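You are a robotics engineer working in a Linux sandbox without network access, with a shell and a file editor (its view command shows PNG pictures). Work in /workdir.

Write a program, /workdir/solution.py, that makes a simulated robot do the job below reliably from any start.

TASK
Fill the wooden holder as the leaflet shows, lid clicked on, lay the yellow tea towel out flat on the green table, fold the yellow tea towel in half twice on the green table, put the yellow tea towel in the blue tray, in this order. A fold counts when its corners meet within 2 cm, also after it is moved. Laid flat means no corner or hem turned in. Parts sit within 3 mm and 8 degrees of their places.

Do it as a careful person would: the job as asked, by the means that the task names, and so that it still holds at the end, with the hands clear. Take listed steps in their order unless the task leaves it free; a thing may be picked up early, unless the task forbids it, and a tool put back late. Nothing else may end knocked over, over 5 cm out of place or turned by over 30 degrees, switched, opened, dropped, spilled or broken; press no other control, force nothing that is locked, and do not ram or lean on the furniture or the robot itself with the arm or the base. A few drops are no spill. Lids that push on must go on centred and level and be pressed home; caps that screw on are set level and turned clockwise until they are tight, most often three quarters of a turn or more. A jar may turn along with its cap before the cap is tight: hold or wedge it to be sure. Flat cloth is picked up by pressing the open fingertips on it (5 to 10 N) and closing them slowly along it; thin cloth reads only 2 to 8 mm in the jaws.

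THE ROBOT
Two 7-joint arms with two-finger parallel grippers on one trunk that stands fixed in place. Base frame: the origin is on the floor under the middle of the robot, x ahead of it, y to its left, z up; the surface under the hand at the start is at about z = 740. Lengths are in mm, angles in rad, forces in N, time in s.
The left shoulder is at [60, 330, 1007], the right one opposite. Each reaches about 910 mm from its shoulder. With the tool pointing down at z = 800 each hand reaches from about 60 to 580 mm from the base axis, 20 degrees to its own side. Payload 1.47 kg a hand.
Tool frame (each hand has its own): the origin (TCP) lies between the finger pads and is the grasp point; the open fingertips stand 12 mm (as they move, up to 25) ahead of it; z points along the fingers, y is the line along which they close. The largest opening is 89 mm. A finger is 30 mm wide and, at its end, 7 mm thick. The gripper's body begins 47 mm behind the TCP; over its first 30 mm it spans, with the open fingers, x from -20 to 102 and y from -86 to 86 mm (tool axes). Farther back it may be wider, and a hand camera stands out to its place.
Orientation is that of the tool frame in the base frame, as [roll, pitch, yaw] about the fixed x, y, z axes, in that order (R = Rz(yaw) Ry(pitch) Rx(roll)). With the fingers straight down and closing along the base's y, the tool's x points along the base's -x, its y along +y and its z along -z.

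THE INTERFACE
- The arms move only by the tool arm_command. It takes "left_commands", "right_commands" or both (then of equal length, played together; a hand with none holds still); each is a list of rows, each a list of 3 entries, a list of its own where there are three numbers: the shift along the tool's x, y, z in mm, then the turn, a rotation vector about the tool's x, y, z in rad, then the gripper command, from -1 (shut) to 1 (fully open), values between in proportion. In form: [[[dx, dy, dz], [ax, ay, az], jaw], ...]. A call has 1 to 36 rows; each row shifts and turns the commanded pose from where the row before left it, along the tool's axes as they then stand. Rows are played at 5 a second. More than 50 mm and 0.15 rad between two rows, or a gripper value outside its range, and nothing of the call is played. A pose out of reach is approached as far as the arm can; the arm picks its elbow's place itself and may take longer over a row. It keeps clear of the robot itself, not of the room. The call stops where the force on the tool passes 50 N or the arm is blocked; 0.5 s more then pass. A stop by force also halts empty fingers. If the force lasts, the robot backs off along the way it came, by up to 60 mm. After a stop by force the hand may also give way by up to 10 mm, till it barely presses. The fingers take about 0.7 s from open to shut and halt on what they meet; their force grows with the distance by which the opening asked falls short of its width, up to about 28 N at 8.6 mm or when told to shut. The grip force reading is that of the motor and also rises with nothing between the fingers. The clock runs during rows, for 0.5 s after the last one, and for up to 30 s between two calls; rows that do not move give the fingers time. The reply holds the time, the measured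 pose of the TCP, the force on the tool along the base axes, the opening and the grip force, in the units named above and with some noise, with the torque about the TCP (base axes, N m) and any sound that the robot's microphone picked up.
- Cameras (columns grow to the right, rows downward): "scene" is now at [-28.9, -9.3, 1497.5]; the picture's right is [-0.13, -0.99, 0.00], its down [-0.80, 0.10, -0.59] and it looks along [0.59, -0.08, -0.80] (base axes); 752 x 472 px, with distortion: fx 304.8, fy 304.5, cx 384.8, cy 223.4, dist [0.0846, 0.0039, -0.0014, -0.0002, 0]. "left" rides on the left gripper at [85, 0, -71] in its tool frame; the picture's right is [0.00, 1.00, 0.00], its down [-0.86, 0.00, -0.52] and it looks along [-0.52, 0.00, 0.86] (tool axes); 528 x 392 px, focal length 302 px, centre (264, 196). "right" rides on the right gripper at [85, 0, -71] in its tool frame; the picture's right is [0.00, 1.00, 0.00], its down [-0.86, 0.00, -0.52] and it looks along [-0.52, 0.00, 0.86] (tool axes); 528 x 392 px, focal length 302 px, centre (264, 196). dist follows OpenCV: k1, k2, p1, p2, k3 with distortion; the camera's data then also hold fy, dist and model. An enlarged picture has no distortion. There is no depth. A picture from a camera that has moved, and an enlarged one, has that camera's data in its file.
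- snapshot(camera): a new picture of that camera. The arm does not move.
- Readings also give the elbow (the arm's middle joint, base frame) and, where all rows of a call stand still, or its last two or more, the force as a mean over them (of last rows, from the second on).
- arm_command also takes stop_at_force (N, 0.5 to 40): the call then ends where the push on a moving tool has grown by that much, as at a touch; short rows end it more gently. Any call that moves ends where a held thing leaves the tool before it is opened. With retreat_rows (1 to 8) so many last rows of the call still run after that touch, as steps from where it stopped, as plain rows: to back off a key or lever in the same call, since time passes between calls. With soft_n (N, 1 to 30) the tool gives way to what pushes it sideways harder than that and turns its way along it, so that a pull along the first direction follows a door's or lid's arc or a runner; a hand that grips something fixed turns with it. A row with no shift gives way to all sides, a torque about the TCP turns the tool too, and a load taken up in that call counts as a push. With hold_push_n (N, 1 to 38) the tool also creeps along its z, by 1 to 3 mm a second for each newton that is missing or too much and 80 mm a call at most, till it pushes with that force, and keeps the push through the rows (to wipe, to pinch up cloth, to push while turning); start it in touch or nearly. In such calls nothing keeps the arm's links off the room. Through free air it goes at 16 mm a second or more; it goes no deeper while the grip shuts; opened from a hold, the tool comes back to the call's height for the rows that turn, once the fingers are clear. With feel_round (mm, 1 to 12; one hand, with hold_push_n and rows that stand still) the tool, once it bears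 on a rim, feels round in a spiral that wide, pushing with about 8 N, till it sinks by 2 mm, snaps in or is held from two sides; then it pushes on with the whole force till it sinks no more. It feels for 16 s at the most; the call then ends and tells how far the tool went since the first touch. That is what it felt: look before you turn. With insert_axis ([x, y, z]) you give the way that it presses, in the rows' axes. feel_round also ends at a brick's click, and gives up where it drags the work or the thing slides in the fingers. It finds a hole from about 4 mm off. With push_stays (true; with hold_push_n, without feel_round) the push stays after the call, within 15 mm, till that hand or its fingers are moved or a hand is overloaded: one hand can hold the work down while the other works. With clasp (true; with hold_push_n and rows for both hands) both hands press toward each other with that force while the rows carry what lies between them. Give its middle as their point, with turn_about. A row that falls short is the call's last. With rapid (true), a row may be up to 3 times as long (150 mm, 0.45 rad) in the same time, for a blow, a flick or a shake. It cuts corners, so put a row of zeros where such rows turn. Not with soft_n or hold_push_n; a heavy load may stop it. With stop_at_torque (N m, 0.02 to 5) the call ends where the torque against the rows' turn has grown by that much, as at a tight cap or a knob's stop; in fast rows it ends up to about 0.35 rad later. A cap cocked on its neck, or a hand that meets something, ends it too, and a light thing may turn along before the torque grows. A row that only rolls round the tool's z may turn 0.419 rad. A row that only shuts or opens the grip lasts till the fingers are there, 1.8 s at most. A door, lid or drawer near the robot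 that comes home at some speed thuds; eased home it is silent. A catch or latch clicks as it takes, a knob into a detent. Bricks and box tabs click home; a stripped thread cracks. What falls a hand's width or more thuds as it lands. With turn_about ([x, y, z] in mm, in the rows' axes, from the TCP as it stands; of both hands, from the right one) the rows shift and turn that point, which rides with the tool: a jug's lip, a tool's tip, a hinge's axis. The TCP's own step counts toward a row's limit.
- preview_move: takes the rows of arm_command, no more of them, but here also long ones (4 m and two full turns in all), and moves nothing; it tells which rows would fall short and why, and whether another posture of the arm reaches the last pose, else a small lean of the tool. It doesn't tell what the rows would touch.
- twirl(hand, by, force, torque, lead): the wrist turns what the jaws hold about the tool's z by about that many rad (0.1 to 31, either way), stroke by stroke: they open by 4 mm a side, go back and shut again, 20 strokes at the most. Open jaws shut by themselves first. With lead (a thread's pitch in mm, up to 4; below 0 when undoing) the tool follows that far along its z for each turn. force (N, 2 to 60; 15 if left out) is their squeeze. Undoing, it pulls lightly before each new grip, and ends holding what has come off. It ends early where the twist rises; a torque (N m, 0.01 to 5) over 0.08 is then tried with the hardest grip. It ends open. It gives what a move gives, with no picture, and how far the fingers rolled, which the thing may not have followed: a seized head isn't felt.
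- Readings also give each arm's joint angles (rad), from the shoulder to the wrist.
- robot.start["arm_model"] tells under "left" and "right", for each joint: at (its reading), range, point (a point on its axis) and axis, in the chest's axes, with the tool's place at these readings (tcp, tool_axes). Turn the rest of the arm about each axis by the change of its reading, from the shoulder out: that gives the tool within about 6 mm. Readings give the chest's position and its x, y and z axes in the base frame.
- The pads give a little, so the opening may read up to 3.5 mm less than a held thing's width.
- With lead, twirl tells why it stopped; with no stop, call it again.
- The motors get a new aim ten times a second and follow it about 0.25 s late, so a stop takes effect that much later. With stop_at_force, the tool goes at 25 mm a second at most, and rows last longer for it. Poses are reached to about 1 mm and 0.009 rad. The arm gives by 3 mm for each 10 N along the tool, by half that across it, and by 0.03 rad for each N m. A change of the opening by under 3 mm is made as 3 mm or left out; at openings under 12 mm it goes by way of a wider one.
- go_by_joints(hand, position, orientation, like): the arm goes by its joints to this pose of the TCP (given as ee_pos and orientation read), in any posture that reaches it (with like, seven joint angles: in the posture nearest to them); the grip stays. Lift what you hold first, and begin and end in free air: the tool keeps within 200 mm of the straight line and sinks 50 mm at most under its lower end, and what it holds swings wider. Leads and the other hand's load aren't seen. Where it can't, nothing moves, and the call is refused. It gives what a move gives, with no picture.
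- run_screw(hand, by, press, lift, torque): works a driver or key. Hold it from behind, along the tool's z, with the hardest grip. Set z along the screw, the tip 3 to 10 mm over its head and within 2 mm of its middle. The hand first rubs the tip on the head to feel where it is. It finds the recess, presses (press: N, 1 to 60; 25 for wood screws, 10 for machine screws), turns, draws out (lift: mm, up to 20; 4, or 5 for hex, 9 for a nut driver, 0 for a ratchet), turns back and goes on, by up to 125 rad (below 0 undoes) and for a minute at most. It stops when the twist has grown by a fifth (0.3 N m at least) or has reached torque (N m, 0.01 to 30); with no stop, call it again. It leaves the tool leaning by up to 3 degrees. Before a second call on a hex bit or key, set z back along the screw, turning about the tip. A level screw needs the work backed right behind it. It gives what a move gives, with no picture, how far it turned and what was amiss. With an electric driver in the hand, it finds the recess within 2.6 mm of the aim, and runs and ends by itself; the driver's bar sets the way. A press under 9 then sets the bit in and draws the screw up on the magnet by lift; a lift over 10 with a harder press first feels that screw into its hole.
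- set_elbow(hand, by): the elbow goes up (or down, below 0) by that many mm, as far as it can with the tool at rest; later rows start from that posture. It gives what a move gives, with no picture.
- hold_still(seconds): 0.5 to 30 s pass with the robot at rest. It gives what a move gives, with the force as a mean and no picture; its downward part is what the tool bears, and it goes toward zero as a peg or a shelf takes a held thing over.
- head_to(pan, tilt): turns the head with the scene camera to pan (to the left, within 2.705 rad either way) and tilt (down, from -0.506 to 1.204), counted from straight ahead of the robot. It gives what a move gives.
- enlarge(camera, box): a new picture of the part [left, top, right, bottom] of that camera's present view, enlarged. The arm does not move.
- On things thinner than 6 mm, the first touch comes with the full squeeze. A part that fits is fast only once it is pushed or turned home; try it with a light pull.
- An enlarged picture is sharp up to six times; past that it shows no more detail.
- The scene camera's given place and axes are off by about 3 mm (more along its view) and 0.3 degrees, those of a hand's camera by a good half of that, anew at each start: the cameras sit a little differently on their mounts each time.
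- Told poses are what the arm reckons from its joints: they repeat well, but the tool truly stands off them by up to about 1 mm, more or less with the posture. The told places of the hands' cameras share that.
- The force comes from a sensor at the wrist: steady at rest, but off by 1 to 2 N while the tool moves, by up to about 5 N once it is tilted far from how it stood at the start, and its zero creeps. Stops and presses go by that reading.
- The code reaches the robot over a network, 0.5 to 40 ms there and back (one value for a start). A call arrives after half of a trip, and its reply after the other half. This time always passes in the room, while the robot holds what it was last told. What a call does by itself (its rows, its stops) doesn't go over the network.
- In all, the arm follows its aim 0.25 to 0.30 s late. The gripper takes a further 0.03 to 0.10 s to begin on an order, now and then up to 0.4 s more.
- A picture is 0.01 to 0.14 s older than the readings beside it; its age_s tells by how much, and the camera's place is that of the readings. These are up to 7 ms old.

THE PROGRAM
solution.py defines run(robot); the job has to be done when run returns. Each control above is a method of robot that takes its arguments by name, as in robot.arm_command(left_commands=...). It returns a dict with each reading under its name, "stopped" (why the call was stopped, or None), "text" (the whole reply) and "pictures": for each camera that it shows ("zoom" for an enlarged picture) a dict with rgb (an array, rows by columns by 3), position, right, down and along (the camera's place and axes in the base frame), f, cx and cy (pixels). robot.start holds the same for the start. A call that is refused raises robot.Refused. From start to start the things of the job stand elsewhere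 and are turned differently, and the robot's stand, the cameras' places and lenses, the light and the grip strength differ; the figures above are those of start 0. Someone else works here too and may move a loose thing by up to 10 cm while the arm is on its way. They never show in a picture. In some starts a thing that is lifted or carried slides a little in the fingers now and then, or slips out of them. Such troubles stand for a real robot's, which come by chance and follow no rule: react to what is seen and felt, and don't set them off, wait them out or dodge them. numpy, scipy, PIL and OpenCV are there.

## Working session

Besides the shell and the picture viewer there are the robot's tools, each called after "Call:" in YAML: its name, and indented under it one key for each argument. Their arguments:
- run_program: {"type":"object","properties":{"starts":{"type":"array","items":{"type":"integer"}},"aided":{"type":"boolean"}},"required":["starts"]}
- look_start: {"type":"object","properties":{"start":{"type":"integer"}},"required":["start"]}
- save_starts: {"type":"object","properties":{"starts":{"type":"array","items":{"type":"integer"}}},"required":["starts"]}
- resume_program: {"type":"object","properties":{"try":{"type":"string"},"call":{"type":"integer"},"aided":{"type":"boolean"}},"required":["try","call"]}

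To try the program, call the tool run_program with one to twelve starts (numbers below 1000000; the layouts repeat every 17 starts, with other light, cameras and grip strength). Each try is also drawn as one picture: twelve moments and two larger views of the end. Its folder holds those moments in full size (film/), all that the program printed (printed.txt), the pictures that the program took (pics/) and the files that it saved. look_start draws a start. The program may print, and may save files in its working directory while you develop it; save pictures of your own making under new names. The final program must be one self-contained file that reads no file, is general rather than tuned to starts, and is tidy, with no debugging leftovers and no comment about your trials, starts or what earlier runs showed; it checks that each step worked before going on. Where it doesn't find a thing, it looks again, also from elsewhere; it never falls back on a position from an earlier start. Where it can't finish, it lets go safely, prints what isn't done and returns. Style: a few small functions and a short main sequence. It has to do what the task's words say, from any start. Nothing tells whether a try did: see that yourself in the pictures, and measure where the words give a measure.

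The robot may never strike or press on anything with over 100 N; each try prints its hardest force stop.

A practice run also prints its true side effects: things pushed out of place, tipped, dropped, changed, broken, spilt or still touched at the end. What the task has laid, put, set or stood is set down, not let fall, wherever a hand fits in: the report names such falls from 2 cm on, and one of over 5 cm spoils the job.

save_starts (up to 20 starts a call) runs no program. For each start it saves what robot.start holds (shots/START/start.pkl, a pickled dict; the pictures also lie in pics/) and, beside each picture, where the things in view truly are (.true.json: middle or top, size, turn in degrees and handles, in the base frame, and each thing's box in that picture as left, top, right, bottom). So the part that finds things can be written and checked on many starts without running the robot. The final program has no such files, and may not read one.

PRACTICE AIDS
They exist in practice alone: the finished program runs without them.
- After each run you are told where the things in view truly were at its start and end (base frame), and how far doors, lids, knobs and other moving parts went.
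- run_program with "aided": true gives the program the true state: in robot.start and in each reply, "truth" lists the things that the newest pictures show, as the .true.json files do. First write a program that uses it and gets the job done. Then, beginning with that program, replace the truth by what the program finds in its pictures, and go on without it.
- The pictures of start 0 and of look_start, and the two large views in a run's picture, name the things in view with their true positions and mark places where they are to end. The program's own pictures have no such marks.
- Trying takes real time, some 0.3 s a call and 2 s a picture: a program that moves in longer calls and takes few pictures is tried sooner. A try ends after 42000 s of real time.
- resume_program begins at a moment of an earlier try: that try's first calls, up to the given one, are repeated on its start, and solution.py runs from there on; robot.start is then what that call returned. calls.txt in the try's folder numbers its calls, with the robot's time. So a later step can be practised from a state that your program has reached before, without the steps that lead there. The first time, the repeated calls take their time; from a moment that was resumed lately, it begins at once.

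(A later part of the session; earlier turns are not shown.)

```bash
cd /workdir; cat dev/cloth.py; cat dev/dbg.py
```

```text
# ---------------------------------------------------------------- seeing the towel

TOWEL = (450.0, 315.0)
TRUE_CORNER = 0.35  # from this quality on, a pointed place is most likely a corner of the hems


class Lost(Exception):
    """The towel is not in the fingers, or not where it should be."""


@dataclass
class Corner:
    xy: np.ndarray
    outward: float  # heading of its tip
    quality: float  # near 1 for a corner of the hems that lies flat and bare


@dataclass
class Hem:
    points: np.ndarray  # a millimetre apart, with the cloth on their left
    cornered: list  # whether the first point is a true corner, and whether the last is


def evenly(points):
    """Points a millimetre apart along a line."""
    run = np.r_[0, np.linalg.norm(np.diff(points, axis=0), axis=1).cumsum()]
    return np.column_stack([np.interp(np.arange(run[-1]), run, column) for column in points.T])


class Cloth:
    """What a picture shows of the towel, laid onto the table's level."""

    def __init__(self, view, low, high, cell=1.25):
        self.grid = grid = Map(low, high, cell)
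        colour, (red, blue) = colours(view), tints(view)

        def layer(image):
            return grid.layer(view, image, TABLE + 1)

        yellow = ndimage.binary_opening(layer(colour["yellow"]) > 0.5, iterations=round(2.5 / cell))
        near_yellow = ndimage.distance_transform_edt(~yellow) * cell < 13
        white = layer((red > -0.14) & (blue > -0.14)) > 0.5
        paper = ndimage.binary_dilation(white & ~near_yellow, iterations=round(18 / cell), mask=white)
        self.ground = (layer(colour["green"] | colour["blue"]) > 0.5) | paper
        cloth = (layer((red > -0.14) & (red < 0.5)) > 0.5) & near_yellow & ~paper
        self.mask = ndimage.binary_fill_holes(largest_patch(ndimage.binary_opening(cloth, iterations=2)))
        self.area = self.mask.sum() * grid.cell ** 2
        self.light = np.log(layer(view.rgb[..., 0]) + 6)
        along_x, along_y = np.gradient(ndimage.gaussian_filter(layer(blue), 1))
        self.weave = (along_x + 1j * along_y) ** 4 / (along_x ** 2 + along_y ** 2 + 1e-9)
        self.corners = self.find_corners() if self.area > 1000 and cell < 2 else []

    def outline(self):
        """Points around the towel, counterclockwise and a millimetre apart."""
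        cells = max(cv2.findContours(np.uint8(self.mask), cv2.RETR_EXTERNAL, cv2.CHAIN_APPROX_NONE)[0], key=len)
        points = ndimage.gaussian_filter1d(self.grid.xy[cells[:, 0, 1], cells[:, 0, 0]], 1.5, axis=0, mode="wrap")
        return evenly(points[::int(np.sign(cv2.contourArea(np.float32(points), oriented=True)))])

    def find_corners(self):
        """The pointed places of the outline, the most corner-like first."""
        points = self.outline()
        back, ahead = np.roll(points, 25, axis=0) - points, np.roll(points, -25, axis=0) - points
        depth = np.linalg.norm(back + ahead, axis=1) * self.grid.value(self.mask, points + (back + ahead) / 3)
        tips = np.flatnonzero((depth > 14) & (depth == ndimage.maximum_filter1d(depth, 41, mode="wrap")))
        return sorted((self.judge(np.roll(points, -tip, axis=0)) for tip in tips), key=lambda corner: -corner.quality)

    def judge(self, points):
        """Rates the first of the outline's points: straight hems at a right angle, square to the check, no creases."""
        hems = points[6:42], points[:-42:-1][5:]
        ways = [unit(hem[18:].mean(0) - hem[:18].mean(0)) for hem in hems]
        normals = np.array([turned(way, np.pi / 2) for way in ways])
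        crooked = max(np.std(hem @ normal) for hem, normal in zip(hems, normals))
        skew, outward = np.arcsin(ways[0] @ ways[1]), angle_of(-ways[0] - ways[1])
        xy = np.linalg.lstsq(normals, [hem.mean(0) @ normal for hem, normal in zip(hems, normals)], rcond=None)[0]
        if np.linalg.norm(xy - points[0]) > 8:
            xy = points[0]
        inside = self.grid.filled(xy + np.array([[5, 5], [48, 5], [38, 38], [5, 48]]) @ ways) & self.mask
        if inside.sum() < 100:
            return Corner(points[0], outward, 0.0)
        square = -(self.weave[inside].sum() * np.exp(-4j * outward)).real / abs(self.weave[inside]).sum()
        bare = self.grid.value(self.ground, xy + np.vstack([np.outer(np.arange(0, 40, 4), a) - 6 * b
                                                            for a, b in (ways, ways[::-1])])).mean()
        faults = [crooked / 1.0, skew / 0.35, (1 - square) / 0.5, self.light[inside].std() / 0.12, (1 - bare) / 0.3]
        corner = Corner(xy, outward, 1 / (1 + np.sum(np.square(faults))))
        corner.faults = np.array(faults)
        return corner

    def places(self):
        """The corners, and further places all along the outline."""
        points = self.outline()
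        across = turned(np.roll(points, 15, axis=0) - np.roll(points, -15, axis=0), np.pi / 2)
        across *= np.sign(np.sum(across * (points - points.mean(0))))
        return self.corners + [Corner(xy, angle_of(way), 0.0) for xy, way in zip(points[::70], across[::70])]

    def frame(self):
        """The corners of the smallest rectangle around the towel."""
        return cv2.boxPoints(cv2.minAreaRect(np.float32(self.grid.xy[self.mask]))).astype(float)

    def hems(self):
        """Stretches of the outline that are straight and run with the check."""
        points = self.outline()
        back, ahead = points - np.roll(points, 18, axis=0), np.roll(points, -18, axis=0) - points
        way, bend = angle_of((back + ahead).T), wrap(angle_of(ahead.T) - angle_of(back.T))
        inside = points + 26 * heading(way + np.pi / 2).T
        core = self.weave * ndimage.binary_erosion(self.mask, iterations=3)
        real, imaginary, weight = (self.grid.value(ndimage.gaussian_filter(layer, 15 / self.grid.cell), inside)
                                   for layer in (core.real, core.imag, abs(core)))
        even = (abs(bend) < 0.45) & (((real + 1j * imaginary) * np.exp(-4j * way)).real > 0.15 * weight)
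        points, even = (np.roll(values, -abs(bend).argmax(), axis=0) for values in (points, even))
        hems = []
        for run, in ndimage.find_objects(ndimage.label(even)[0]):
            if run.stop - run.start > 150:
                ends = [self.corner_near(end) for end in points[run][[0, -1]]]
                line = np.vstack([ends[0].xy, points[run][::8], ends[1].xy])
                hems.append(Hem(evenly(line), [end.quality > TRUE_CORNER for end in ends]))
        return hems

    def corner_near(self, xy):
        return next((corner for corner in self.corners if np.linalg.norm(corner.xy - xy) < 30), Corner(xy, 0.0, 0.0))

    def tips(self):
        """The outline's four outermost points in the order near left, near right, far right, far left."""
        frame, points = self.frame(), self.outline()
        ways = [unit(unit(frame[k] - frame[k - 1]) + unit(frame[k] - frame[k - 3])) for k in range(4)]
        ways.sort(key=lambda way: (angle_of(way) - np.pi / 2) % (2 * np.pi))
        return np.array([points[np.argmax(points @ way)] for way in ways])

    def lengths(self):
        """Lengths of the near, right, far and left side."""
        return np.linalg.norm(self.tips() - np.roll(self.tips(), -1, axis=0), axis=1)

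    def sides(self):
        """The middles of the near, right, far and left side."""
        middles = (self.tips() + np.roll(self.tips(), -1, axis=0)) / 2
        return [Corner(xy, angle_of(xy - middles[k - 2]), 1.0) for k, xy in enumerate(middles)]

    def middle_of(self, side):
        """Where this picture shows the middle of the side; None if it is not near that place."""
        depth, along = turned(self.grid.xy[self.mask] - side.xy, -side.outward).T
        hem = depth[abs(along) < 15].max(initial=-np.inf)
        if abs(hem) > 35:
            return None
        band = along[(depth < hem - 20) & (depth > hem - 70)]
        shift, length = band.mean(), np.sqrt(12) * band.std()
        note("   band", length, shift)
        if length > TOWEL[0] - 30:  # a long side's slack is in its far half, where it was let go
            shift -= np.sin(side.outward) * (458 - length) / 2
        return side.xy + turned([hem, shift], side.outward) if abs(shift) < 25 else None

    def lie(self):
        """Middle and heading of the open towel, going by its far hem and its long sides."""
        near, far = self.tips().reshape(2, 2, 2).mean(1)
        return far - TOWEL[0] / 2 * unit(far - near), angle_of(far - near)

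    def is_open(self, front):
        """Whether the towel lies open lengthwise; its near hem may hang over the table's front edge."""
        near, right, far, left = self.lengths()
        least = np.where(self.tips()[:2, 0] < front, 300, TOWEL[0] - 16)
        wide = abs(far - TOWEL[1]) < 18 and abs(near - TOWEL[1]) < 30
        return wide and ([left, right] > least).all() and self.area > 0.95 * TOWEL[1] * (left + right) / 2

    def wrinkles(self):
        """The area that is shaded by creases."""
        inner, light = ndimage.distance_transform_edt(self.mask) * self.grid.cell > 12, ndimage.gaussian_filter(self.light, 0.7)
        return ((ndimage.grey_closing(light, 11) - light)[inner] > 0.08).sum() * self.grid.cell ** 2

    def is_folded(self, times):
        """Whether the towel looks as it should after so many folds: its size, neat corners where the hems meet, no creases.

        Corners that miss each other by 2 cm make the hems' side that much longer, or a folded side half as much.
        """
        least, most, corners, quality = [((299, 434, 299, 434), (331, 466, 331, 466), 4, 0.15),
                                         ((299, 210, 288, 210), (329, 234, 329, 234), 2, 0.4),
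                                         ((200, 138, 200, 138), (236, 172, 236, 172), 1, 0.33)][times]
        sized = (least < self.lengths()).all() and (self.lengths() < most).all()
        neat = all(self.corner_near(tip).quality > quality for tip in self.tips()[:corners])
        note("folded?", times, sized, [round(float(self.corner_near(tip).quality), 2) for tip in self.tips()], self.wrinkles())
        return sized and neat and self.area > 0.94 * np.prod(TOWEL) / 2 ** times and (times == 0 or self.wrinkles() < 100)

# ---- development helpers
import pickle, time, os
np.set_printoptions(precision=2, suppress=True, linewidth=200)
TAP = None; LOG = []
class Tap:
    """Wraps the robot: keeps the truth."""
    def __init__(s, robot):
        global TAP
        TAP = s
        s._r = robot; s.start = robot.start; s.Refused = robot.Refused; s.truth = {}; s.n = 0; s.last = None; s.t0 = time.time(); s.t = 0
        s._note(robot.start)
    def _note(s, r):
        for t in r.get('truth') or []: s.truth[t['name']] = t
        s.last = r; s.t = r.get('time', s.t)
        return r
    def __getattr__(s, name):
        def f(**kw):
            r = getattr(s._r, name)(**kw); s.n += 1
            if 'sound' in r.get('text', '') or 'heard' in r.get('text', ''): note('SOUND', [l for l in r['text'].split('\n') if 'sound' in l or 'heard' in l])
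            return s._note(r)
        return f
def note(*a):
    with open('notes.txt', 'a') as f:
        print(f'[{TAP.n} {TAP.t:.0f}s]', *[round(float(x), 2) if isinstance(x, (float, np.floating)) else x for x in a], file=f)
def keep(tag, v, **kw):
    with open('log.pkl', 'ab') as f:
        pickle.dump(dict(tag=tag, n=TAP.n, **(vars(v) if v is not None else {}), **kw), f)
def show(g, tag, h):
    r = g.state
    note(f"{tag} {h[0]} {np.round(g.pose(h)[:3],1).tolist()} {np.round(g.pose(h)[3:],2).tolist()} F={r[h+'_contact_force']} w={r[h+'_grip_width']} {'STOP '+r['stopped'][:70] if r['stopped'] else ''}")
def towel_state():
    t = TAP.truth.get('yellow tea towel')
    if not t: return ()
    C = np.array(t['own_corners'])
    return (C.astype(int).tolist(), 'open', t['lies_open'], 'top', t['top_z'], 'sides', np.linalg.norm(C - np.roll(C, -1, 0), axis=1).round(), 'diag', np.linalg.norm(C[:2] - C[2:], axis=1).round())
def towel_note(tag, view, cloth):
    note(tag.upper(), 'area', round(cloth.area / 1000), cloth.lengths().round(), [round(float(c.quality), 2) for c in cloth.corners[:5]], *towel_state())
    keep(tag, view, truth=TAP.truth.get('yellow tea towel'), low=cloth.grid.low, high=cloth.grid.xy[-1, -1])
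def hold_note(h):
    note('HOLD', 'hem' if h.poses else 'loose', 'same' if h.same_face else 'flip', ''.join(k[0] for k in h.cornered) or '-', h.worth,
         *[f"{k[0]}{s.quality:.1f} {s.xy.round().tolist()} {true_miss(s.xy)}" for k, s in h.spots.items()], *[p[3:] for p in (h.poses or {}).values()])
def towel_peek(rig, tag, *a, view=None):
    v = view or rig.view('scene')
    note('  ' + tag, *a, *towel_state())
    keep('peek ' + tag, v, truth=TAP.truth.get('yellow tea towel'))
def towel_close(rig, tag, xy, *a):
    v = rig.view('scene')
    note('  ' + tag, *a, *towel_state())
    keep('close ' + tag, rig.close_view('scene', v, prism(box(340, 340) + xy[:2], TABLE, TABLE + 120)), truth=TAP.truth.get('yellow tea towel'))
def true_miss(xy):
    t = TAP.truth.get('yellow tea towel')
    return 'miss %d' % np.linalg.norm(np.array(t['own_corners'])[:, :2] - xy, axis=1).min() if t else ''
def ridge_note(t, near, tag):
    T = TAP.truth.get('yellow tea towel'); d = None
    if T:
        t.rig.view('scene'); C = np.array(TAP.truth['yellow tea towel']['own_corners'], float)
        d = (C[:, :2] - t.tips(near)[:2]) @ heading(t.edge()[3] + np.pi / 2)
    note('RIDGE', tag, 'true', None if d is None else d.round(), 'w', t.rig.width(near), t.rig.width(OTHER[near]))
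def hand_close(rig, hand, tag, p):
    v = rig.view(hand); keep('hand ' + tag, v); keep('close ' + tag, rig.close_view('scene', rig.view('scene'), prism(box(400, 400) + p[:2] + [80, 0], TABLE, TABLE + 60)))
    note('  ' + tag, *towel_state())
```

```bash
cd /workdir; cat dev/base.py
```

```text
from dataclasses import dataclass
from itertools import permutations, product

import cv2
import numpy as np
from scipy import ndimage
from scipy.optimize import least_squares
from scipy.spatial.transform import Rotation

TABLE = 740.0
SHOULDER = {"left": np.array([60.0, 330.0]), "right": np.array([60.0, -330.0])}
SIDE = {"left": 1, "right": -1}
OTHER = {"left": "right", "right": "left"}
FULL_GAP = 89.0


def finger_reach(gap):
    """How far the fingertips stand ahead of the TCP at this opening."""
    return np.interp(gap, [0, 15, 30, 50, 70, 89], [24.5, 25.2, 24.8, 22.9, 18.6, 12.3])


class Trouble(Exception):
    """A step cannot be finished."""


# ---------------------------------------------------------------- geometry

def unit(v):
    return np.asarray(v, float) / (np.linalg.norm(v) + 1e-9)


def heading(angle):
    return np.array([np.cos(angle), np.sin(angle)])


def angle_of(v):
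    return np.arctan2(v[1], v[0])


def wrap(angle, period=2 * np.pi):
    return (angle + period / 2) % period - period / 2


def turned(points, angle):
    c, s = np.cos(angle), np.sin(angle)
    return np.asarray(points, float) @ np.array([[c, s], [-s, c]])


def at_height(points, z):
    points = np.asarray(points, float)
    return np.concatenate([points, np.broadcast_to(z, points.shape[:-1])[..., None]], -1)


def pose(xy, z, turn, lean=(0, 0)):
    """A hand pose: place, heading of the camera's side, and the fingers' lean from straight down."""
    return np.array([xy[0], xy[1], z, turn, lean[0], lean[1]], float)


def frame(p):
    return (Rotation.from_rotvec([p[5], -p[4], 0]) * Rotation.from_euler("z", p[3])).as_matrix()


def pose_of(place, axes, near_turn):
    lean = -unit(axes[:2, 2]) * np.arccos(np.clip(axes[2, 2], -1, 1))
    turn = angle_of(Rotation.from_rotvec([-lean[1], lean[0], 0]).apply(axes[:, 0]))
    return pose(place, place[2], near_turn + wrap(turn - near_turn), lean)


def tool_axes(p):
    return frame(p) * [1, -1, -1]


def placed(p, points):
    return p[:3] + np.asarray(points, float) @ frame(p).T


def carried(p, old, new):
    """Where pose p comes to be when something fixed to it goes from pose old to pose new."""
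    change = frame(new) @ frame(old).T
    return pose_of(new[:3] + change @ (p - old)[:3], change @ frame(p), p[3] + new[3] - old[3])


def raised(p, by):
    return p + [0, 0, by, 0, 0, 0]


def bearing(hand, xy):
    """The heading at which the wrist is in the middle of its range."""
    return angle_of(np.asarray(xy[:2]) - SHOULDER[hand])


def in_reach(hand, p, spare=15):
    """Whether the wrist is near enough to the shoulder at this pose."""
    fingers = tool_axes(p)[:, 2]
    flange = p[:3] - 247 * fingers - at_height(SHOULDER[hand], 1007)
    along = flange @ fingers
    return np.hypot(along, np.linalg.norm(flange - along * fingers) - 76) < 645 - spare


def upright(hand, xy, z, turn=None, lean=(0, 0)):
    """A pose in reach, with the fingers as near to upright, or to the given lean, as may be."""
    outward = bearing(hand, xy)
    turn = outward if turn is None else outward + wrap(turn - outward)
    for stoop in np.arange(0, 1.0, 0.025):
        p = pose(xy, z, turn, lean + stoop * heading(outward))
        if in_reach(hand, p):
            break
    return p


def tips_at(p, place, gap):
    """The pose p shifted so that the fingertips are at the place."""
    return p + np.r_[place - placed(p, [0, 0, -finger_reach(gap)]), 0, 0, 0]


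# ---------------------------------------------------------------- cameras

class View:
    """A picture with its camera."""

    def __init__(self, picture):
        self.rgb = picture["rgb"]
        self.eye = np.array(picture["position"], float)
        axes = np.array([picture["right"], picture["down"], picture["along"]], float)
        self.axes = Rotation.from_matrix(axes).as_matrix()
        self.focal = np.array([picture["f"], picture.get("fy", picture["f"])])
        self.centre = np.array([picture["cx"], picture["cy"]]) - 0.5
        self.k1 = picture["dist"][0] if "dist" in picture else 0.0

    def pixels(self, points):
        local = (np.asarray(points, float) - self.eye) @ self.axes.T
        flat = local[..., :2] / np.maximum(local[..., 2:], 1.0)
        return self.centre + self.focal * flat * (1 + self.k1 * (flat ** 2).sum(-1, keepdims=True))

    def on_plane(self, pixels, z):
        flat = (np.asarray(pixels, float) - self.centre) / self.focal
        flat = flat / (1 + self.k1 * (flat ** 2).sum(-1, keepdims=True))
        rays = at_height(flat, 1.0) @ self.axes
        return self.eye[:2] + rays[..., :2] * (z - self.eye[2]) / rays[..., 2:]


# ---------------------------------------------------------------- the robot

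class Rig:
    """The robot, moved by absolute poses and finger gaps."""

    def __init__(self, robot):
        self.robot = robot
        self.state = robot.start
        self.gap = {hand: FULL_GAP if self.width(hand) > 80 else 0.0 for hand in SIDE}
        self.sounds, self.parked = [], set()
        self.scene_error = np.zeros(3)

    def width(self, hand):
        return self.state[hand + "_grip_width"]

    def force(self, hand):
        return np.array(self.state[hand + "_contact_force"])

    def pose(self, hand):
        place = self.state[hand + "_ee_pos"]
        axes = Rotation.from_euler("xyz", self.state[hand + "_orientation"]).as_matrix()
        wrist = bearing(hand, place) + SIDE[hand] * self.state[hand + "_joint angles"][6]
        return pose_of(place, axes * [1, -1, -1], wrist)

    def play(self, paths, **options):
        """Plays lists of (pose, gap), one entry a row; tells whether the robot stopped early."""
        rows = {}
        for hand, path in paths.items():
            last, rows[hand] = self.pose(hand), []
            for p, gap in path:
                axes = tool_axes(last)
                turn = Rotation.from_matrix(axes.T @ tool_axes(p)).as_rotvec()
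                jaw = float(np.clip(2 * gap / FULL_GAP - 1, -1, 1))
                rows[hand].append([((p - last)[:3] @ axes).round(4).tolist(), turn.round(6).tolist(), jaw])
                last = p
        for first in range(0, len(path), 36):
            commands = {hand + "_commands": rows[hand][first:first + 36] for hand in rows}
            self.state = self.robot.arm_command(**commands, **options)
            self.parked -= set(paths)
            self.sounds += [line for line in self.state["text"].splitlines() if line.startswith("heard")]
            self.gap.update({hand: paths[hand][first:first + 36][-1][1] for hand in paths})
            astray = max(np.linalg.norm((self.pose(hand) - paths[hand][first:first + 36][-1][0])[:3]) for hand in paths)
            if astray > 20 and not self.state["stopped"] and "hold_push_n" not in options:
                note("ASTRAY", astray, {h: self.pose(h) - paths[h][first:first + 36][-1][0] for h in paths}, self.state["text"].splitlines()[-1][:200])
            if self.state["stopped"] or astray > 25:
                return True
        return False

    def move(self, goals, gap=None, step=45.0, rest=0, **options):
        """Takes each hand in goals through its pose or list of poses, all hands in step."""
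        legs = {hand: np.vstack([self.pose(hand), goal]) for hand, goal in goals.items()}
        paths = {hand: [] for hand in goals}
        for spans in zip(*(np.diff(leg, axis=0) for leg in legs.values())):
            count = max(max(np.linalg.norm(s[:3]) / step, (abs(s[3]) + np.linalg.norm(s[4:])) / 0.14) for s in spans)
            count = max(1, int(np.ceil(count)))
            for (hand, path), span in zip(paths.items(), spans):
                start = path[-1] if path else legs[hand][0]
                path += [start + span * k / count for k in range(1, count + 1)]
        return self.play({hand: [(p, self.gap[hand] if gap is None else gap) for p in path + path[-1:] * rest]
                          for hand, path in paths.items()}, **options)

    def rise(self, hand, z=TABLE + 130):
        now = self.pose(hand)
        if now[2] < z - 5:
            self.move({hand: upright(hand, now, z, now[3])})

    def look(self, hand, xy, height):
        """The hand camera's view from above a place, with the fingers open."""
        self.rise(hand)
        self.move({hand: upright(hand, xy, TABLE + height)}, gap=FULL_GAP, rest=1)
        return self.view(hand)

    def park(self, hand):
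        """Takes an empty hand out of the head's view of the table."""
        if hand in self.parked:
            return
        self.rise(hand)
        goal = pose((270, 540 * SIDE[hand]), 1020, 0.8 * SIDE[hand])
        for _ in range(2):
            try:
                self.state = self.robot.go_by_joints(
                    hand=hand, position=goal[:3].tolist(), like=[-0.8, -0.6, 0, 2.5, 0, 1.25, 0],
                    orientation=Rotation.from_matrix(tool_axes(goal)).as_euler("xyz").tolist())
                break
            except self.robot.Refused:
                note("PARK refused")
                self.move({hand: [upright(hand, (400, 330 * SIDE[hand]), 1000), goal]})
        self.parked.add(hand)

    def clear_hands(self):
        """Parks the hands. The farther one goes first, since its arm may be passing over the other."""
        for hand in sorted(SIDE, key=lambda hand: -self.pose(hand)[0]):
            self.park(hand)

    def corrected(self, camera, picture):
        view = View(picture)
        view.eye -= self.scene_error * (camera == "scene")
        return view

    def view(self, camera):
        return self.corrected(camera, self.robot.snapshot(camera=camera)["pictures"][camera])

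    def seek(self, find, name):
        """The head's view and what find makes of it. While that is None, the head turns and looks again."""
        pan, tilt = self.robot.start["head pan, tilt"]
        for aside, down in [(0.4, 0), (-0.4, 0), (0, 0.2), (0, 0), (0, 0)]:
            view = self.view("scene")
            if (found := find(view)) is not None:
                return view, found
            self.state = self.robot.head_to(pan=pan + aside, tilt=min(tilt + down, 1.2))
        raise Trouble(f"the {name} is nowhere to be seen")

    def close_view(self, camera, whole, points):
        """An enlarged picture that just holds the points; whole is a present view of that camera."""
        pixels = whole.pixels(points).reshape(-1, 2)
        size = np.array(whole.rgb.shape[1::-1])
        half = size / 2 * np.clip((np.ptp(pixels, axis=0) / size).max(), 1 / 6, 1)
        middle = np.clip((pixels.min(0) + pixels.max(0)) / 2, half, size - half)
        box = [int(round(v)) for v in (*(middle - half), *(middle + half))]
        return self.corrected(camera, self.robot.enlarge(camera=camera, box=box)["pictures"]["zoom"])
```

```bash
cd /workdir; sed -n 238,268p dev/towel.py; cat dev/holder.py
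```

```text
        """Closes fingertips that touch the cloth along it, while the hands go `drift` far for each step of a finger.

        From the gap `until` on, the fingers shut clear of the table.
        """
        rig = self.rig
        steps = [(np.r_[np.multiply(drift, (now - gap) / 2), finger_reach(now) - finger_reach(gap), 0, 0, 0], now)
                 for now in [*np.linspace(gap, until, 10), until]]
        rig.play({hand: [(rig.pose(hand) + shift, now) for shift, now in steps] for hand in outwards}, hold_push_n=PRESS)
        if until:
            rig.move({hand: raised(rig.pose(hand), 6) for hand in outwards})
            rig.move({hand: rig.pose(hand) for hand in outwards}, gap=0, rest=1)
        rig.move({hand: raised(rig.pose(hand), 16) for hand in outwards}, step=8)
        self.twist.update({hand: rig.pose(hand)[3] - outward for hand, outward in outwards.items()})
        note("PINCHED", "+".join(outwards), gap, until, PRESS, "ok" if all(map(self.holds, outwards)) else "EMPTY", [rig.width(hand) for hand in outwards], *[rig.pose(hand)[3:] for hand in outwards])
        if not all(self.holds(hand) and rig.width(hand) < 25 for hand in outwards):
            self.release(gap, outwards)
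            raise Lost

    def release(self, gap=50, hands=SIDE):
        """Opens the fingers that hold cloth and lifts them off it."""
        rig, hands = self.rig, [hand for hand in hands if self.twist.pop(hand, None) is not None]
        if hands:
            note("   release at", [self.tips(hand) for hand in hands])
            self.bite.update(dict.fromkeys(hands, 0))
            rig.move({hand: rig.pose(hand) for hand in hands}, gap=gap, rest=2)
            rig.move({hand: raised(rig.pose(hand), 60) for hand in hands}, step=30)

    def put_down(self):
        """After a mishap, lets whatever is still held sink onto the free middle of the table."""
        self.release(hands=[hand for hand in self.twist if not self.holds(hand)])
        if any(self.tips(hand)[2] > 60 or self.tips(hand)[0] < self.front for hand in self.twist):


# ---------------------------------------------------------------- filling the holder

HAND = "left"
CLEAR = TABLE + 78  # a carried part's underside passes over everything at this height
PECKS = [np.vstack([[0, 0], circle(radius, count)]) - [0.9, 0]  # rounds of tries around a seat, in the hand's axes
         for radius, count in [(1, 4), (1.6, 7), (2.6, 11)]]


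def finger_blinds(rig):
    """Solids that hold the two fingers."""
    hand, gap = rig.pose(HAND), rig.width(HAND)
    finger = prism(box(37, 22), -finger_reach(gap) - 2, 40)
    return [placed(hand, finger + [0, side * (gap / 2 + 9), 0]) for side in (-1, 1)]


def grasp_pose(part, at, turn, pitch):
    """The hand's pose when it holds the part whose underside is at `at`."""
    askew = abs(pitch - at[4:] @ heading(turn))
    tips = placed(at, [0, 0, part.tips + 15 * np.sin(askew) * (part.tips < 10)])
    return tips_at(pose(at, 0, turn, pitch * heading(turn)), tips, part.width)


def room_around(view, part, at, table):
    """A map of how far the table is free around a part."""
    grid = Map(at[:2] - 90, at[:2] + 90, 1.5)
    taken = grid.layer(view, ~colours(view)["green"], TABLE + 15) > 0.5
    taken &= ((grid.xy > table[0] + 15) & (grid.xy < table[1] - 15)).all(-1)
    for solid in solids_of(part):
        own = view.on_plane(view.pixels(placed(at, solid)), TABLE + 15)
        taken &= ~ndimage.binary_dilation(grid.filled(own), iterations=3)
    taken[0, 0] = True
    return grid, ndimage.distance_transform_edt(~taken) * grid.cell


class Filling:
    """Puts the parts into the holder, with the left hand."""

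    def __init__(self, rig, table):
        self.rig, self.table = rig, table
        self.filled, self.spots, self.holder = [], {}, None
        self.levels = []  # the table's height as the hand's camera has seen it

    def levelled(self, p):
        return pose(p, np.median(self.levels), p[3])

    def overviews(self):
        """Views of the parts' side of the table: the head's first, then the hand's from several places."""
        rig, (low, high) = self.rig, self.table
        rig.park(HAND)
        area = np.array([[low[0], high[1]], [low[0], high[1] - 700], [low[0] + 480, high[1] - 350]])
        yield rig.close_view("scene", rig.view("scene"), at_height(area, TABLE))
        for ahead, across in [(120, 170), (330, 170), (330, 430), (120, 430), (120, 700)]:
            yield rig.look(HAND, (min(low[0] + ahead, 650), high[1] - across), 260)

    def seat(self, part):
        return pose(placed(self.holder, part.seat), self.holder[2] + part.seat[2], self.holder[3])

    def seated_solids(self):
        return [placed(self.seat(part), solid * [1.1, 1.1, 1]) for part in self.filled for solid in solids_of(part)]

    def is_loose(self, xy):
        inside = (abs(turned(xy - self.holder[:2], -self.holder[3])) < np.array(HOLDER[:2]) / 2).all()
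        return not inside and (xy > self.table[0] - 25).all() and (xy < self.table[1] + 25).all()

    def survey(self, view):
        """Notes where the view shows the parts that are still to go in."""
        grid = Map(self.table[0] + [-25, 350], self.table[1] + [-100, 25], 1.25)
        for part in RINGS + [STAMPS[0], POT, LID]:
            if part.kind == "stamp" or part not in self.filled:
                self.spots[self.key(part)] = [xy for xy in spot_parts(view, grid, part) if self.is_loose(xy)][:6]

    @staticmethod
    def key(part):
        return part.kind if part.kind == "stamp" else part.name

    def find_holder(self):
        """Fixes the holder's pose with the hand's camera, starting where it was seen last."""
        rig, views, guess = self.rig, self.overviews(), self.holder
        while True:
            if guess is not None:
                rig.rise(HAND, TABLE + 160)
                rig.move({HAND: upright(HAND, guess, TABLE + 210)}, step=30, rest=1)
                view = rig.view(HAND)
                found = spot_holder(view, Map(guess[:2] - 260, guess[:2] + 260, 4), self.filled)
                note("holder", guess, found)
                if found is not None:
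                    break
            view = next(views, None)
            if view is None:
                raise Trouble("the holder is nowhere to be seen")
            guess = spot_holder(view, Map(*self.table, 4), self.filled)
            if guess is not None and self.holder is None:
                self.holder = guess
                self.survey(view)
        if self.levels:
            found[3] = self.holder[3] + wrap(found[3] - self.holder[3], np.pi)
        elif np.linalg.norm(self.holder[:2] - found[:2]) < 15:
            rig.scene_error = self.holder[:3] - at_height(found[:2], TABLE)
        self.levels.append(found[2])
        self.holder = self.levelled(found)
        return view

    def inspect(self, xy, parts):
        """Looks at a place from above; gives (part, pose, view) if one of the parts stands there or near."""
        for _ in range(2):
            view = self.rig.look(HAND, xy, 130)
            near = [spot for spot in spot_parts(view, Map(xy - 140, xy + 140, 1.25), parts[0]) if self.is_loose(spot)]
            if not near:
                note("nothing at", xy, parts[0].name)
                return None
            last, xy = xy, min(near, key=lambda spot: np.linalg.norm(spot - xy))
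            if np.linalg.norm(xy - last) < 30:
                break
        close = self.rig.close_view(HAND, view, prism(box(75, 75) + xy, TABLE, TABLE + 50))
        p, share, part = max(((*fit_loose(close, part, xy), part) for part in parts), key=lambda fit: fit[1])
        note("inspect", part.name, p[:4], share)
        if share < (0.75 if part.kind == "stamp" else 0.55):
            return None
        self.levels.append(p[2])
        return part, self.levelled(p), view

    def find(self, parts):
        views = self.overviews()
        while True:
            spots = self.spots.get(self.key(parts[0]), [])
            while spots:
                if found := self.inspect(spots.pop(0), parts):
                    return found
            view = next(views, None)
            if view is None:
                raise Trouble(f"the {parts[0].name} is nowhere to be seen")
            self.survey(view)

    def choose_grasp(self, part, at, grid, room):
        """The hand's pose on the part: with room for the fingers, and in reach here and over the seat."""
        fingers = np.array([[x, side * (part.width / 2 + y)] for x in range(-16, 17, 4) for y in (5, 12, 19)
                            for side in (-1, 1)])
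        choices = []
        for twist in np.arange(-2.0, 2.01, 0.1):
            turn = bearing(HAND, at) + twist
            for pitch in np.arange(0, 0.4, 0.04):
                grasp = grasp_pose(part, raised(at, TABLE - np.median(self.levels)), turn, pitch)
                over = carried(grasp, at, self.goal(part, at, grasp))
                if in_reach(HAND, raised(grasp, 70)) and in_reach(HAND, raised(over, 70)):
                    free = min(grid.value(room, turned(fingers, turn) + at[:2]).min(), 10)
                    choices.append((abs(twist) + abs(over[3] - bearing(HAND, over)) + 12 * pitch - free, grasp))
                    break
        if not choices:
            raise Trouble(f"the {part.name} is out of reach")
        return min(choices, key=lambda choice: choice[0])[1]

    def goal(self, part, held, hand):
        """The pose on its seat that the held part gets to with the wrist least turned."""
        seat = self.seat(part)
        turn = held[3] + bearing(HAND, seat) - hand[3]
        if part.sides:
            turn += wrap(seat[3] - turn, 2 * np.pi / part.sides)
        elif part.kind != "ring":  # the fingers pass between the stamps' stems
            turn += wrap(seat[3] - bearing(HAND, seat), np.pi / 2)
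        return pose(seat, seat[2], turn)

    def holds(self, part):
        return abs(self.rig.width(HAND) - part.width + 1.5) < 4

    def grip(self, part):
        """Shuts the fingers on the part; tells whether they hold it."""
        rig, here = self.rig, self.rig.pose(HAND)
        rig.move({HAND: here}, gap=part.width + 4, rest=1)
        rig.move({HAND: here}, gap=part.width - 10, rest=2)
        if self.holds(part):
            return True
        note("EMPTY", rig.width(HAND))
        self.let_go(part)
        return False

    def let_go(self, part):
        self.rig.move({HAND: self.rig.pose(HAND)}, gap=part.width + 10, rest=2)

    def draw_clear(self, part, at, grid, room):
        """Slides a part that is hemmed in to where there is room, with the shut fingers in it or on it."""
        rig, (low, high) = self.rig, self.table
        way = max(circle(1, 16), key=lambda way: grid.value(room, at[:2] + np.outer([25, 45, 65], way)).sum())
        top = tips_at(upright(HAND, at, TABLE + 70), at_height(at[:2], TABLE + part.height + 8), 0)
        rig.rise(HAND)
        rig.move({HAND: [raised(top, 60), top]}, gap=0, step=15, rest=1)
        rig.move({HAND: raised(top, -part.height - 4)}, step=3, stop_at_force=4)
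        shift = np.clip(at[:2] + 45 * way, low + 40, high - 40) - at[:2]
        rig.move({HAND: rig.pose(HAND) + np.r_[shift, 0, 0, 0, 0]}, step=8, hold_push_n=4)
        rig.move({HAND: raised(rig.pose(HAND), 50)}, step=15)

    def pick(self, part, at, view):
        """Grips the part; gives its pose between the fingers, or None."""
        rig, (grid, room) = self.rig, room_around(view, part, at, self.table)
        grasp = self.choose_grasp(part, at, grid, room)
        above = raised(grasp, part.height - part.tips + 12)
        rig.move({HAND: [raised(grasp, 70), above]}, gap=part.width + 18, step=30, rest=2)
        view = rig.view(HAND)
        seen, share = fit_pose(view, part_edges(view, part), at, [3, 3, 0, 0.1 * bool(part.sides), 0, 0],
                               finger_blinds(rig))
        note("pregrasp", (seen - at)[:4], share, grasp[3:])
        if share < 0.15 or np.linalg.norm(seen[:2] - at[:2]) > (12 if share > 0.7 else 5):
            keep("pregrasp", view, at=at, part=part.name, blinds=finger_blinds(rig))
            return None
        grasp[:2] += seen[:2] - at[:2]
        if rig.move({HAND: grasp}, step=5, stop_at_force=6):
            note("BUMP")
            if part.kind != "stamp":
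                self.draw_clear(part, seen, grid, room)
            return None
        if not self.grip(part):
            return None
        across = heading(grasp[3] + np.pi / 2)
        seen[:2] -= (seen[:2] - rig.pose(HAND)[:2]) @ across * across
        return seen

    def carry(self, held, to, **options):
        """Moves the held part to a pose; gives the pose that it has then."""
        hand = self.rig.pose(HAND)
        self.rig.move({HAND: carried(hand, held, to)}, **options)
        return carried(held, hand, self.rig.pose(HAND))

    def compare(self, part, held):
        """Fits the held part and the holder in one picture; gives the part's pose and whether the holder is there."""
        rig = self.rig
        view, blinds = rig.view(HAND), finger_blinds(rig)
        close = rig.close_view(HAND, view, placed(held, prism(circle(max(part.width, 36) / 2 + 6), 0, part.height)))
        edges, spin = part_edges(close, part), 0.1 * bool(part.sides)
        seen, share = fit_pose(close, edges, held, [2, 2, 0, spin, 0.03, 0.03], blinds)
        slid, better = fit_pose(close, edges, held, [4, 4, 4, 3 * spin, 0.1, 0.1], blinds, (8, 5, 3, 1.5, 0.8))
        note("   free fit", np.r_[(slid - held)[:3] @ frame(rig.pose(HAND)), np.degrees((slid - held)[3:])], better)
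        if better > share + 0.2:
            seen, share = slid, better
        blinds += [placed(seen, solid * [1.15, 1.15, 1]) for solid in solids_of(part)] + self.seated_solids()
        holder, agree = fit_pose(view, holder_edges(view, self.filled), self.levelled(self.holder),
                                 [5, 5, 0, 0.1, 0, 0], blinds, (9, 5, 3, 1.5, 0.8))
        note("compare part", np.r_[(seen - held)[:3] @ frame(rig.pose(HAND)), np.degrees((seen - held)[3:])], round(share, 2),
             "holder", np.r_[(holder - self.holder)[:3], np.degrees((holder - self.holder)[3])], round(agree, 2))
        keep("compare", view, close=vars(close), held=held, seen=seen, holder=holder, guess=self.holder, blinds=blinds,
             part=part.name, hand=rig.pose(HAND), width=rig.width(HAND), filled=[p.name for p in self.filled])
        if agree > 0.45:
            self.holder = holder
        return seen if share > 0.3 else held, agree > 0.45

    def align(self, part, held):
        """Brings the held part over its seat; gives its pose, or None if it has left the fingers."""
        rig = self.rig
        held = self.carry(held, raised(held, CLEAR - held[2]), step=20)
        for _ in range(6):
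            if self.holds(part):
                goal = self.goal(part, held, rig.pose(HAND))
                held = self.carry(held, raised(goal, CLEAR - goal[2]), step=20, rest=2)
            if not self.holds(part):
                return None
            held, there = self.compare(part, held)
            if not there:
                hand = rig.pose(HAND)
                self.find_holder()
                held = carried(held, hand, rig.pose(HAND))
            elif np.linalg.norm((held - self.goal(part, held, rig.pose(HAND)))[[0, 1, 3]] * [1, 1, 60]) < 6:
                return held
        raise Trouble("the holder does not keep its place")

    def insert(self, part, held):
        """Lowers the part into its seat and lets go of it there; tells whether that worked."""
        for pecks in PECKS:
            held = self.align(part, held)
            if held is None:
                return False
            goal = self.goal(part, held, self.rig.pose(HAND))
            held = self.carry(held, raised(goal, held[2] - goal[2]))
            held = self.carry(held, raised(goal, part.depth + 4), step=12, rest=1)
            for offset in turned(pecks, self.rig.pose(HAND)[3]):
                aim = goal + np.r_[offset, 0, 0, 0, 0]
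                held = self.carry(held, raised(aim, part.depth + 3), rest=1)
                held = self.carry(held, raised(aim, -3), step=1.5, stop_at_force=4)
                note("down", offset, (held - goal)[:3], self.rig.force(HAND), self.rig.width(HAND), (self.rig.state["stopped"] or "")[:60])
                if not self.holds(part):
                    return False
                if held[2] - goal[2] < 3:
                    self.let_go(part)
                    return True
                held = self.carry(held, raised(held, goal[2] + part.depth + 3 - held[2]))
        return False

    def put_back(self, part, grasp):
        """Sets a part that is still in the fingers down where it was picked up."""
        if self.holds(part):
            rig, over = self.rig, raised(grasp, CLEAR - TABLE)
            rig.move({HAND: [raised(rig.pose(HAND), max(over[2] - rig.pose(HAND)[2], 0)), over, raised(grasp, 15)]}, step=20)
            rig.move({HAND: raised(grasp, -5)}, step=3, stop_at_force=4)
            self.let_go(part)

    def is_seated(self, part, view):
        """Whether a view from above the holder shows the part in its seat."""
        seat = self.seat(part)
        close = self.rig.close_view(HAND, view, placed(seat, prism(circle(40), 0, part.height)))
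        p, share = fit_pose(close, part_edges(close, part), seat, [3, 3, 3, 0.1 * bool(part.sides), 0.1, 0.1])
        note("seated?", part.name, p - seat, share)
        return share > 0.4 and np.linalg.norm((p - seat)[:3]) < 3.5 and np.linalg.norm((p - seat)[3:]) < 0.13

    def find_fallen(self, part, xy, lying):
        """The pose of a part that has fallen near xy, and how well the pictures agree."""
        rig, others = self.rig, [(done, self.seat(done)) for done in self.filled]
        for reach, height in [(130, 190), (30, 150)]:
            view = rig.look(HAND, xy, height)
            at, share = fit_fallen(view, part, xy, reach, self.holder, others, lying)
            note("fallen", at, share, [t for n, t in TAP.truth.items() if part.name.split()[0] in n])
            keep("fallen", view, at=at, part=part.name, xy=xy, holder=self.holder, filled=[p.name for p in self.filled])
            xy = at[:2]
        close = rig.close_view(HAND, view, prism(box(90, 90) + xy, at[2], at[2] + part.height))
        keep("fallen close", close, at=at, part=part.name)
        at, share = fit_pose(close, part_edges(close, part), at, [4, 4, 6, 0.2 * bool(part.sides), 0.2, 0.2], slack=0.2 + lying)
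        return at, share * (at[2] > TABLE - 15)

    def stand_up(self, part, at, home):
        """Takes a part that leans, lies or is on the holder back to its old place; tells whether the fingers got it."""
        rig, turn, tilt = self.rig, bearing(HAND, at), np.linalg.norm(at[4:])
        if part.kind == "ring" and is_lying(at) and at[4:] @ heading(turn) > 0:  # either side may be its top
            at = pose_of(placed(at, [0, 0, part.height]), frame(at) * [1, -1, -1], 0)
        if tilt > 0.15:
            turn += wrap(angle_of(-at[4:]) - turn, np.pi * (1 + is_lying(at)))
        pitch = np.clip(at[4:] @ heading(turn), -0.35 * (part.kind != "ring" or not is_lying(at)), 0.8)
        grasp = grasp_pose(part, at, turn, pitch)
        rig.move({HAND: raised(grasp, 70)}, gap=part.width + 18, rest=1)
        rig.move({HAND: raised(grasp, -3)}, step=5, stop_at_force=6)
        if not self.grip(part):
            return False
        held = self.carry(at, raised(at, max(CLEAR + 10 - at[2], 40)), step=20)
        level = pose(home, CLEAR, at[3], is_lying(at) * (tilt + pitch - 0.9) * unit(at[4:]))  # the rest it tips by itself
        held = self.carry(self.carry(held, level, step=20), raised(level, TABLE + 35 - CLEAR), step=20)
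        self.carry(held, raised(level, TABLE - 5 - CLEAR), step=3, stop_at_force=4)
        self.let_go(part)
        return True

    def recover(self, part, home):
        """Sees where a part has fallen, and stands it up if need be; tells whether it has fallen into its seat."""
        xy = self.rig.pose(HAND)[:2]
        note("SLIPPED", self.rig.width(HAND), xy, self.rig.state["stopped"])
        if np.linalg.norm(xy - self.seat(part)[:2]) < 60 and self.is_seated(part, self.find_holder()):
            return True
        for aside, lying in product([(0, 0), (-70, 0), (-30, -70), (-30, 70)], (False, True)):
            at, share = self.find_fallen(part, xy + aside, lying)
            note("   fallen close", at, share)
            if share < 0.5:
                continue
            xy = at[:2]
            if np.linalg.norm(at[4:]) < 0.2 and self.is_loose(xy):
                break
            if self.stand_up(part, at, home):
                xy = home[:2]
                break
            if np.linalg.norm(xy - self.seat(part)[:2]) < 60 and self.is_seated(part, self.find_holder()):
                return True
        self.spots[self.key(part)].insert(0, xy)
        return False

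    def click_lid(self):
        """Presses the lid home with the shut fingers."""
        rig = self.rig
        top = raised(self.seat(LID), LID.height)
        for _ in range(3):
            rig.rise(HAND, top[2] + 60)
            above = upright(HAND, top, top[2] + 45, bearing(HAND, top) + np.pi / 2)
            lowest = np.clip(np.linalg.norm(above[4:]) * 150, 0, 6) * unit(above[4:])  # a leaning tip bears on its edge
            above = tips_at(above, top[:3] + [*lowest, 12], 0)
            rig.move({HAND: above}, gap=0, rest=2)
            rig.sounds.clear()
            rig.move({HAND: raised(above, -20)}, step=1.5, stop_at_force=5)
            note("touch", (rig.pose(HAND) - above)[:3])
            for _ in range(20):
                force = rig.force(HAND)
                if rig.sounds or np.linalg.norm(force) > 43:
                    break
                rig.move({HAND: rig.pose(HAND) + np.r_[0.15 * force[:2], -2.5, 0, 0, 0]}, step=1)
                note("pressed", (rig.pose(HAND) - above)[:3], rig.force(HAND), rig.sounds, rig.state["stopped"])
            rig.move({HAND: raised(rig.pose(HAND), 40)})
            if any("snap" in sound or "click" in sound for sound in rig.sounds):
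                return
        raise Trouble("the lid did not click")

    def place(self, parts):
        """Puts one of these parts into the holder."""
        for _ in range(8):
            part, at, view = self.find(parts)
            held = self.pick(part, at, view)
            if held is None:
                self.spots[self.key(part)].insert(0, at[:2])
                continue
            grasp = self.rig.pose(HAND)
            try:
                seated = self.insert(part, held)
            finally:
                self.put_back(part, grasp)
            if seated or self.recover(part, at):
                self.filled.append(part)
                return
        raise Trouble(f"the {part.name} is not in the holder")

    def fill(self):
        self.find_holder()
        for parts in [[ring] for ring in RINGS] + [STAMPS] * 4 + [[POT], [LID]]:
            self.place([part for part in parts if part not in self.filled])
        self.click_lid()
        self.check()

    def shows(self, part, view):
        seat = self.seat(part)
        p, share = fit_pose(view, part_edges(view, part), seat, [3, 3, 0, 0.1 * bool(part.sides), 0, 0], slack=0.4)
        note("check", part.name, p - seat, share)
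        return share > 0.45 and np.linalg.norm((p - seat)[:2]) < 3.5

    def check(self):
        """Makes sure that the parts which show from above are in their seats."""
        view = self.find_holder()
        keep("filled", view, holder=self.holder)
        for part in STAMPS + [RINGS[-1], LID]:
            if not (self.shows(part, view) or self.is_seated(part, view)):
                raise Trouble(f"the {part.name} does not sit in its place")
```

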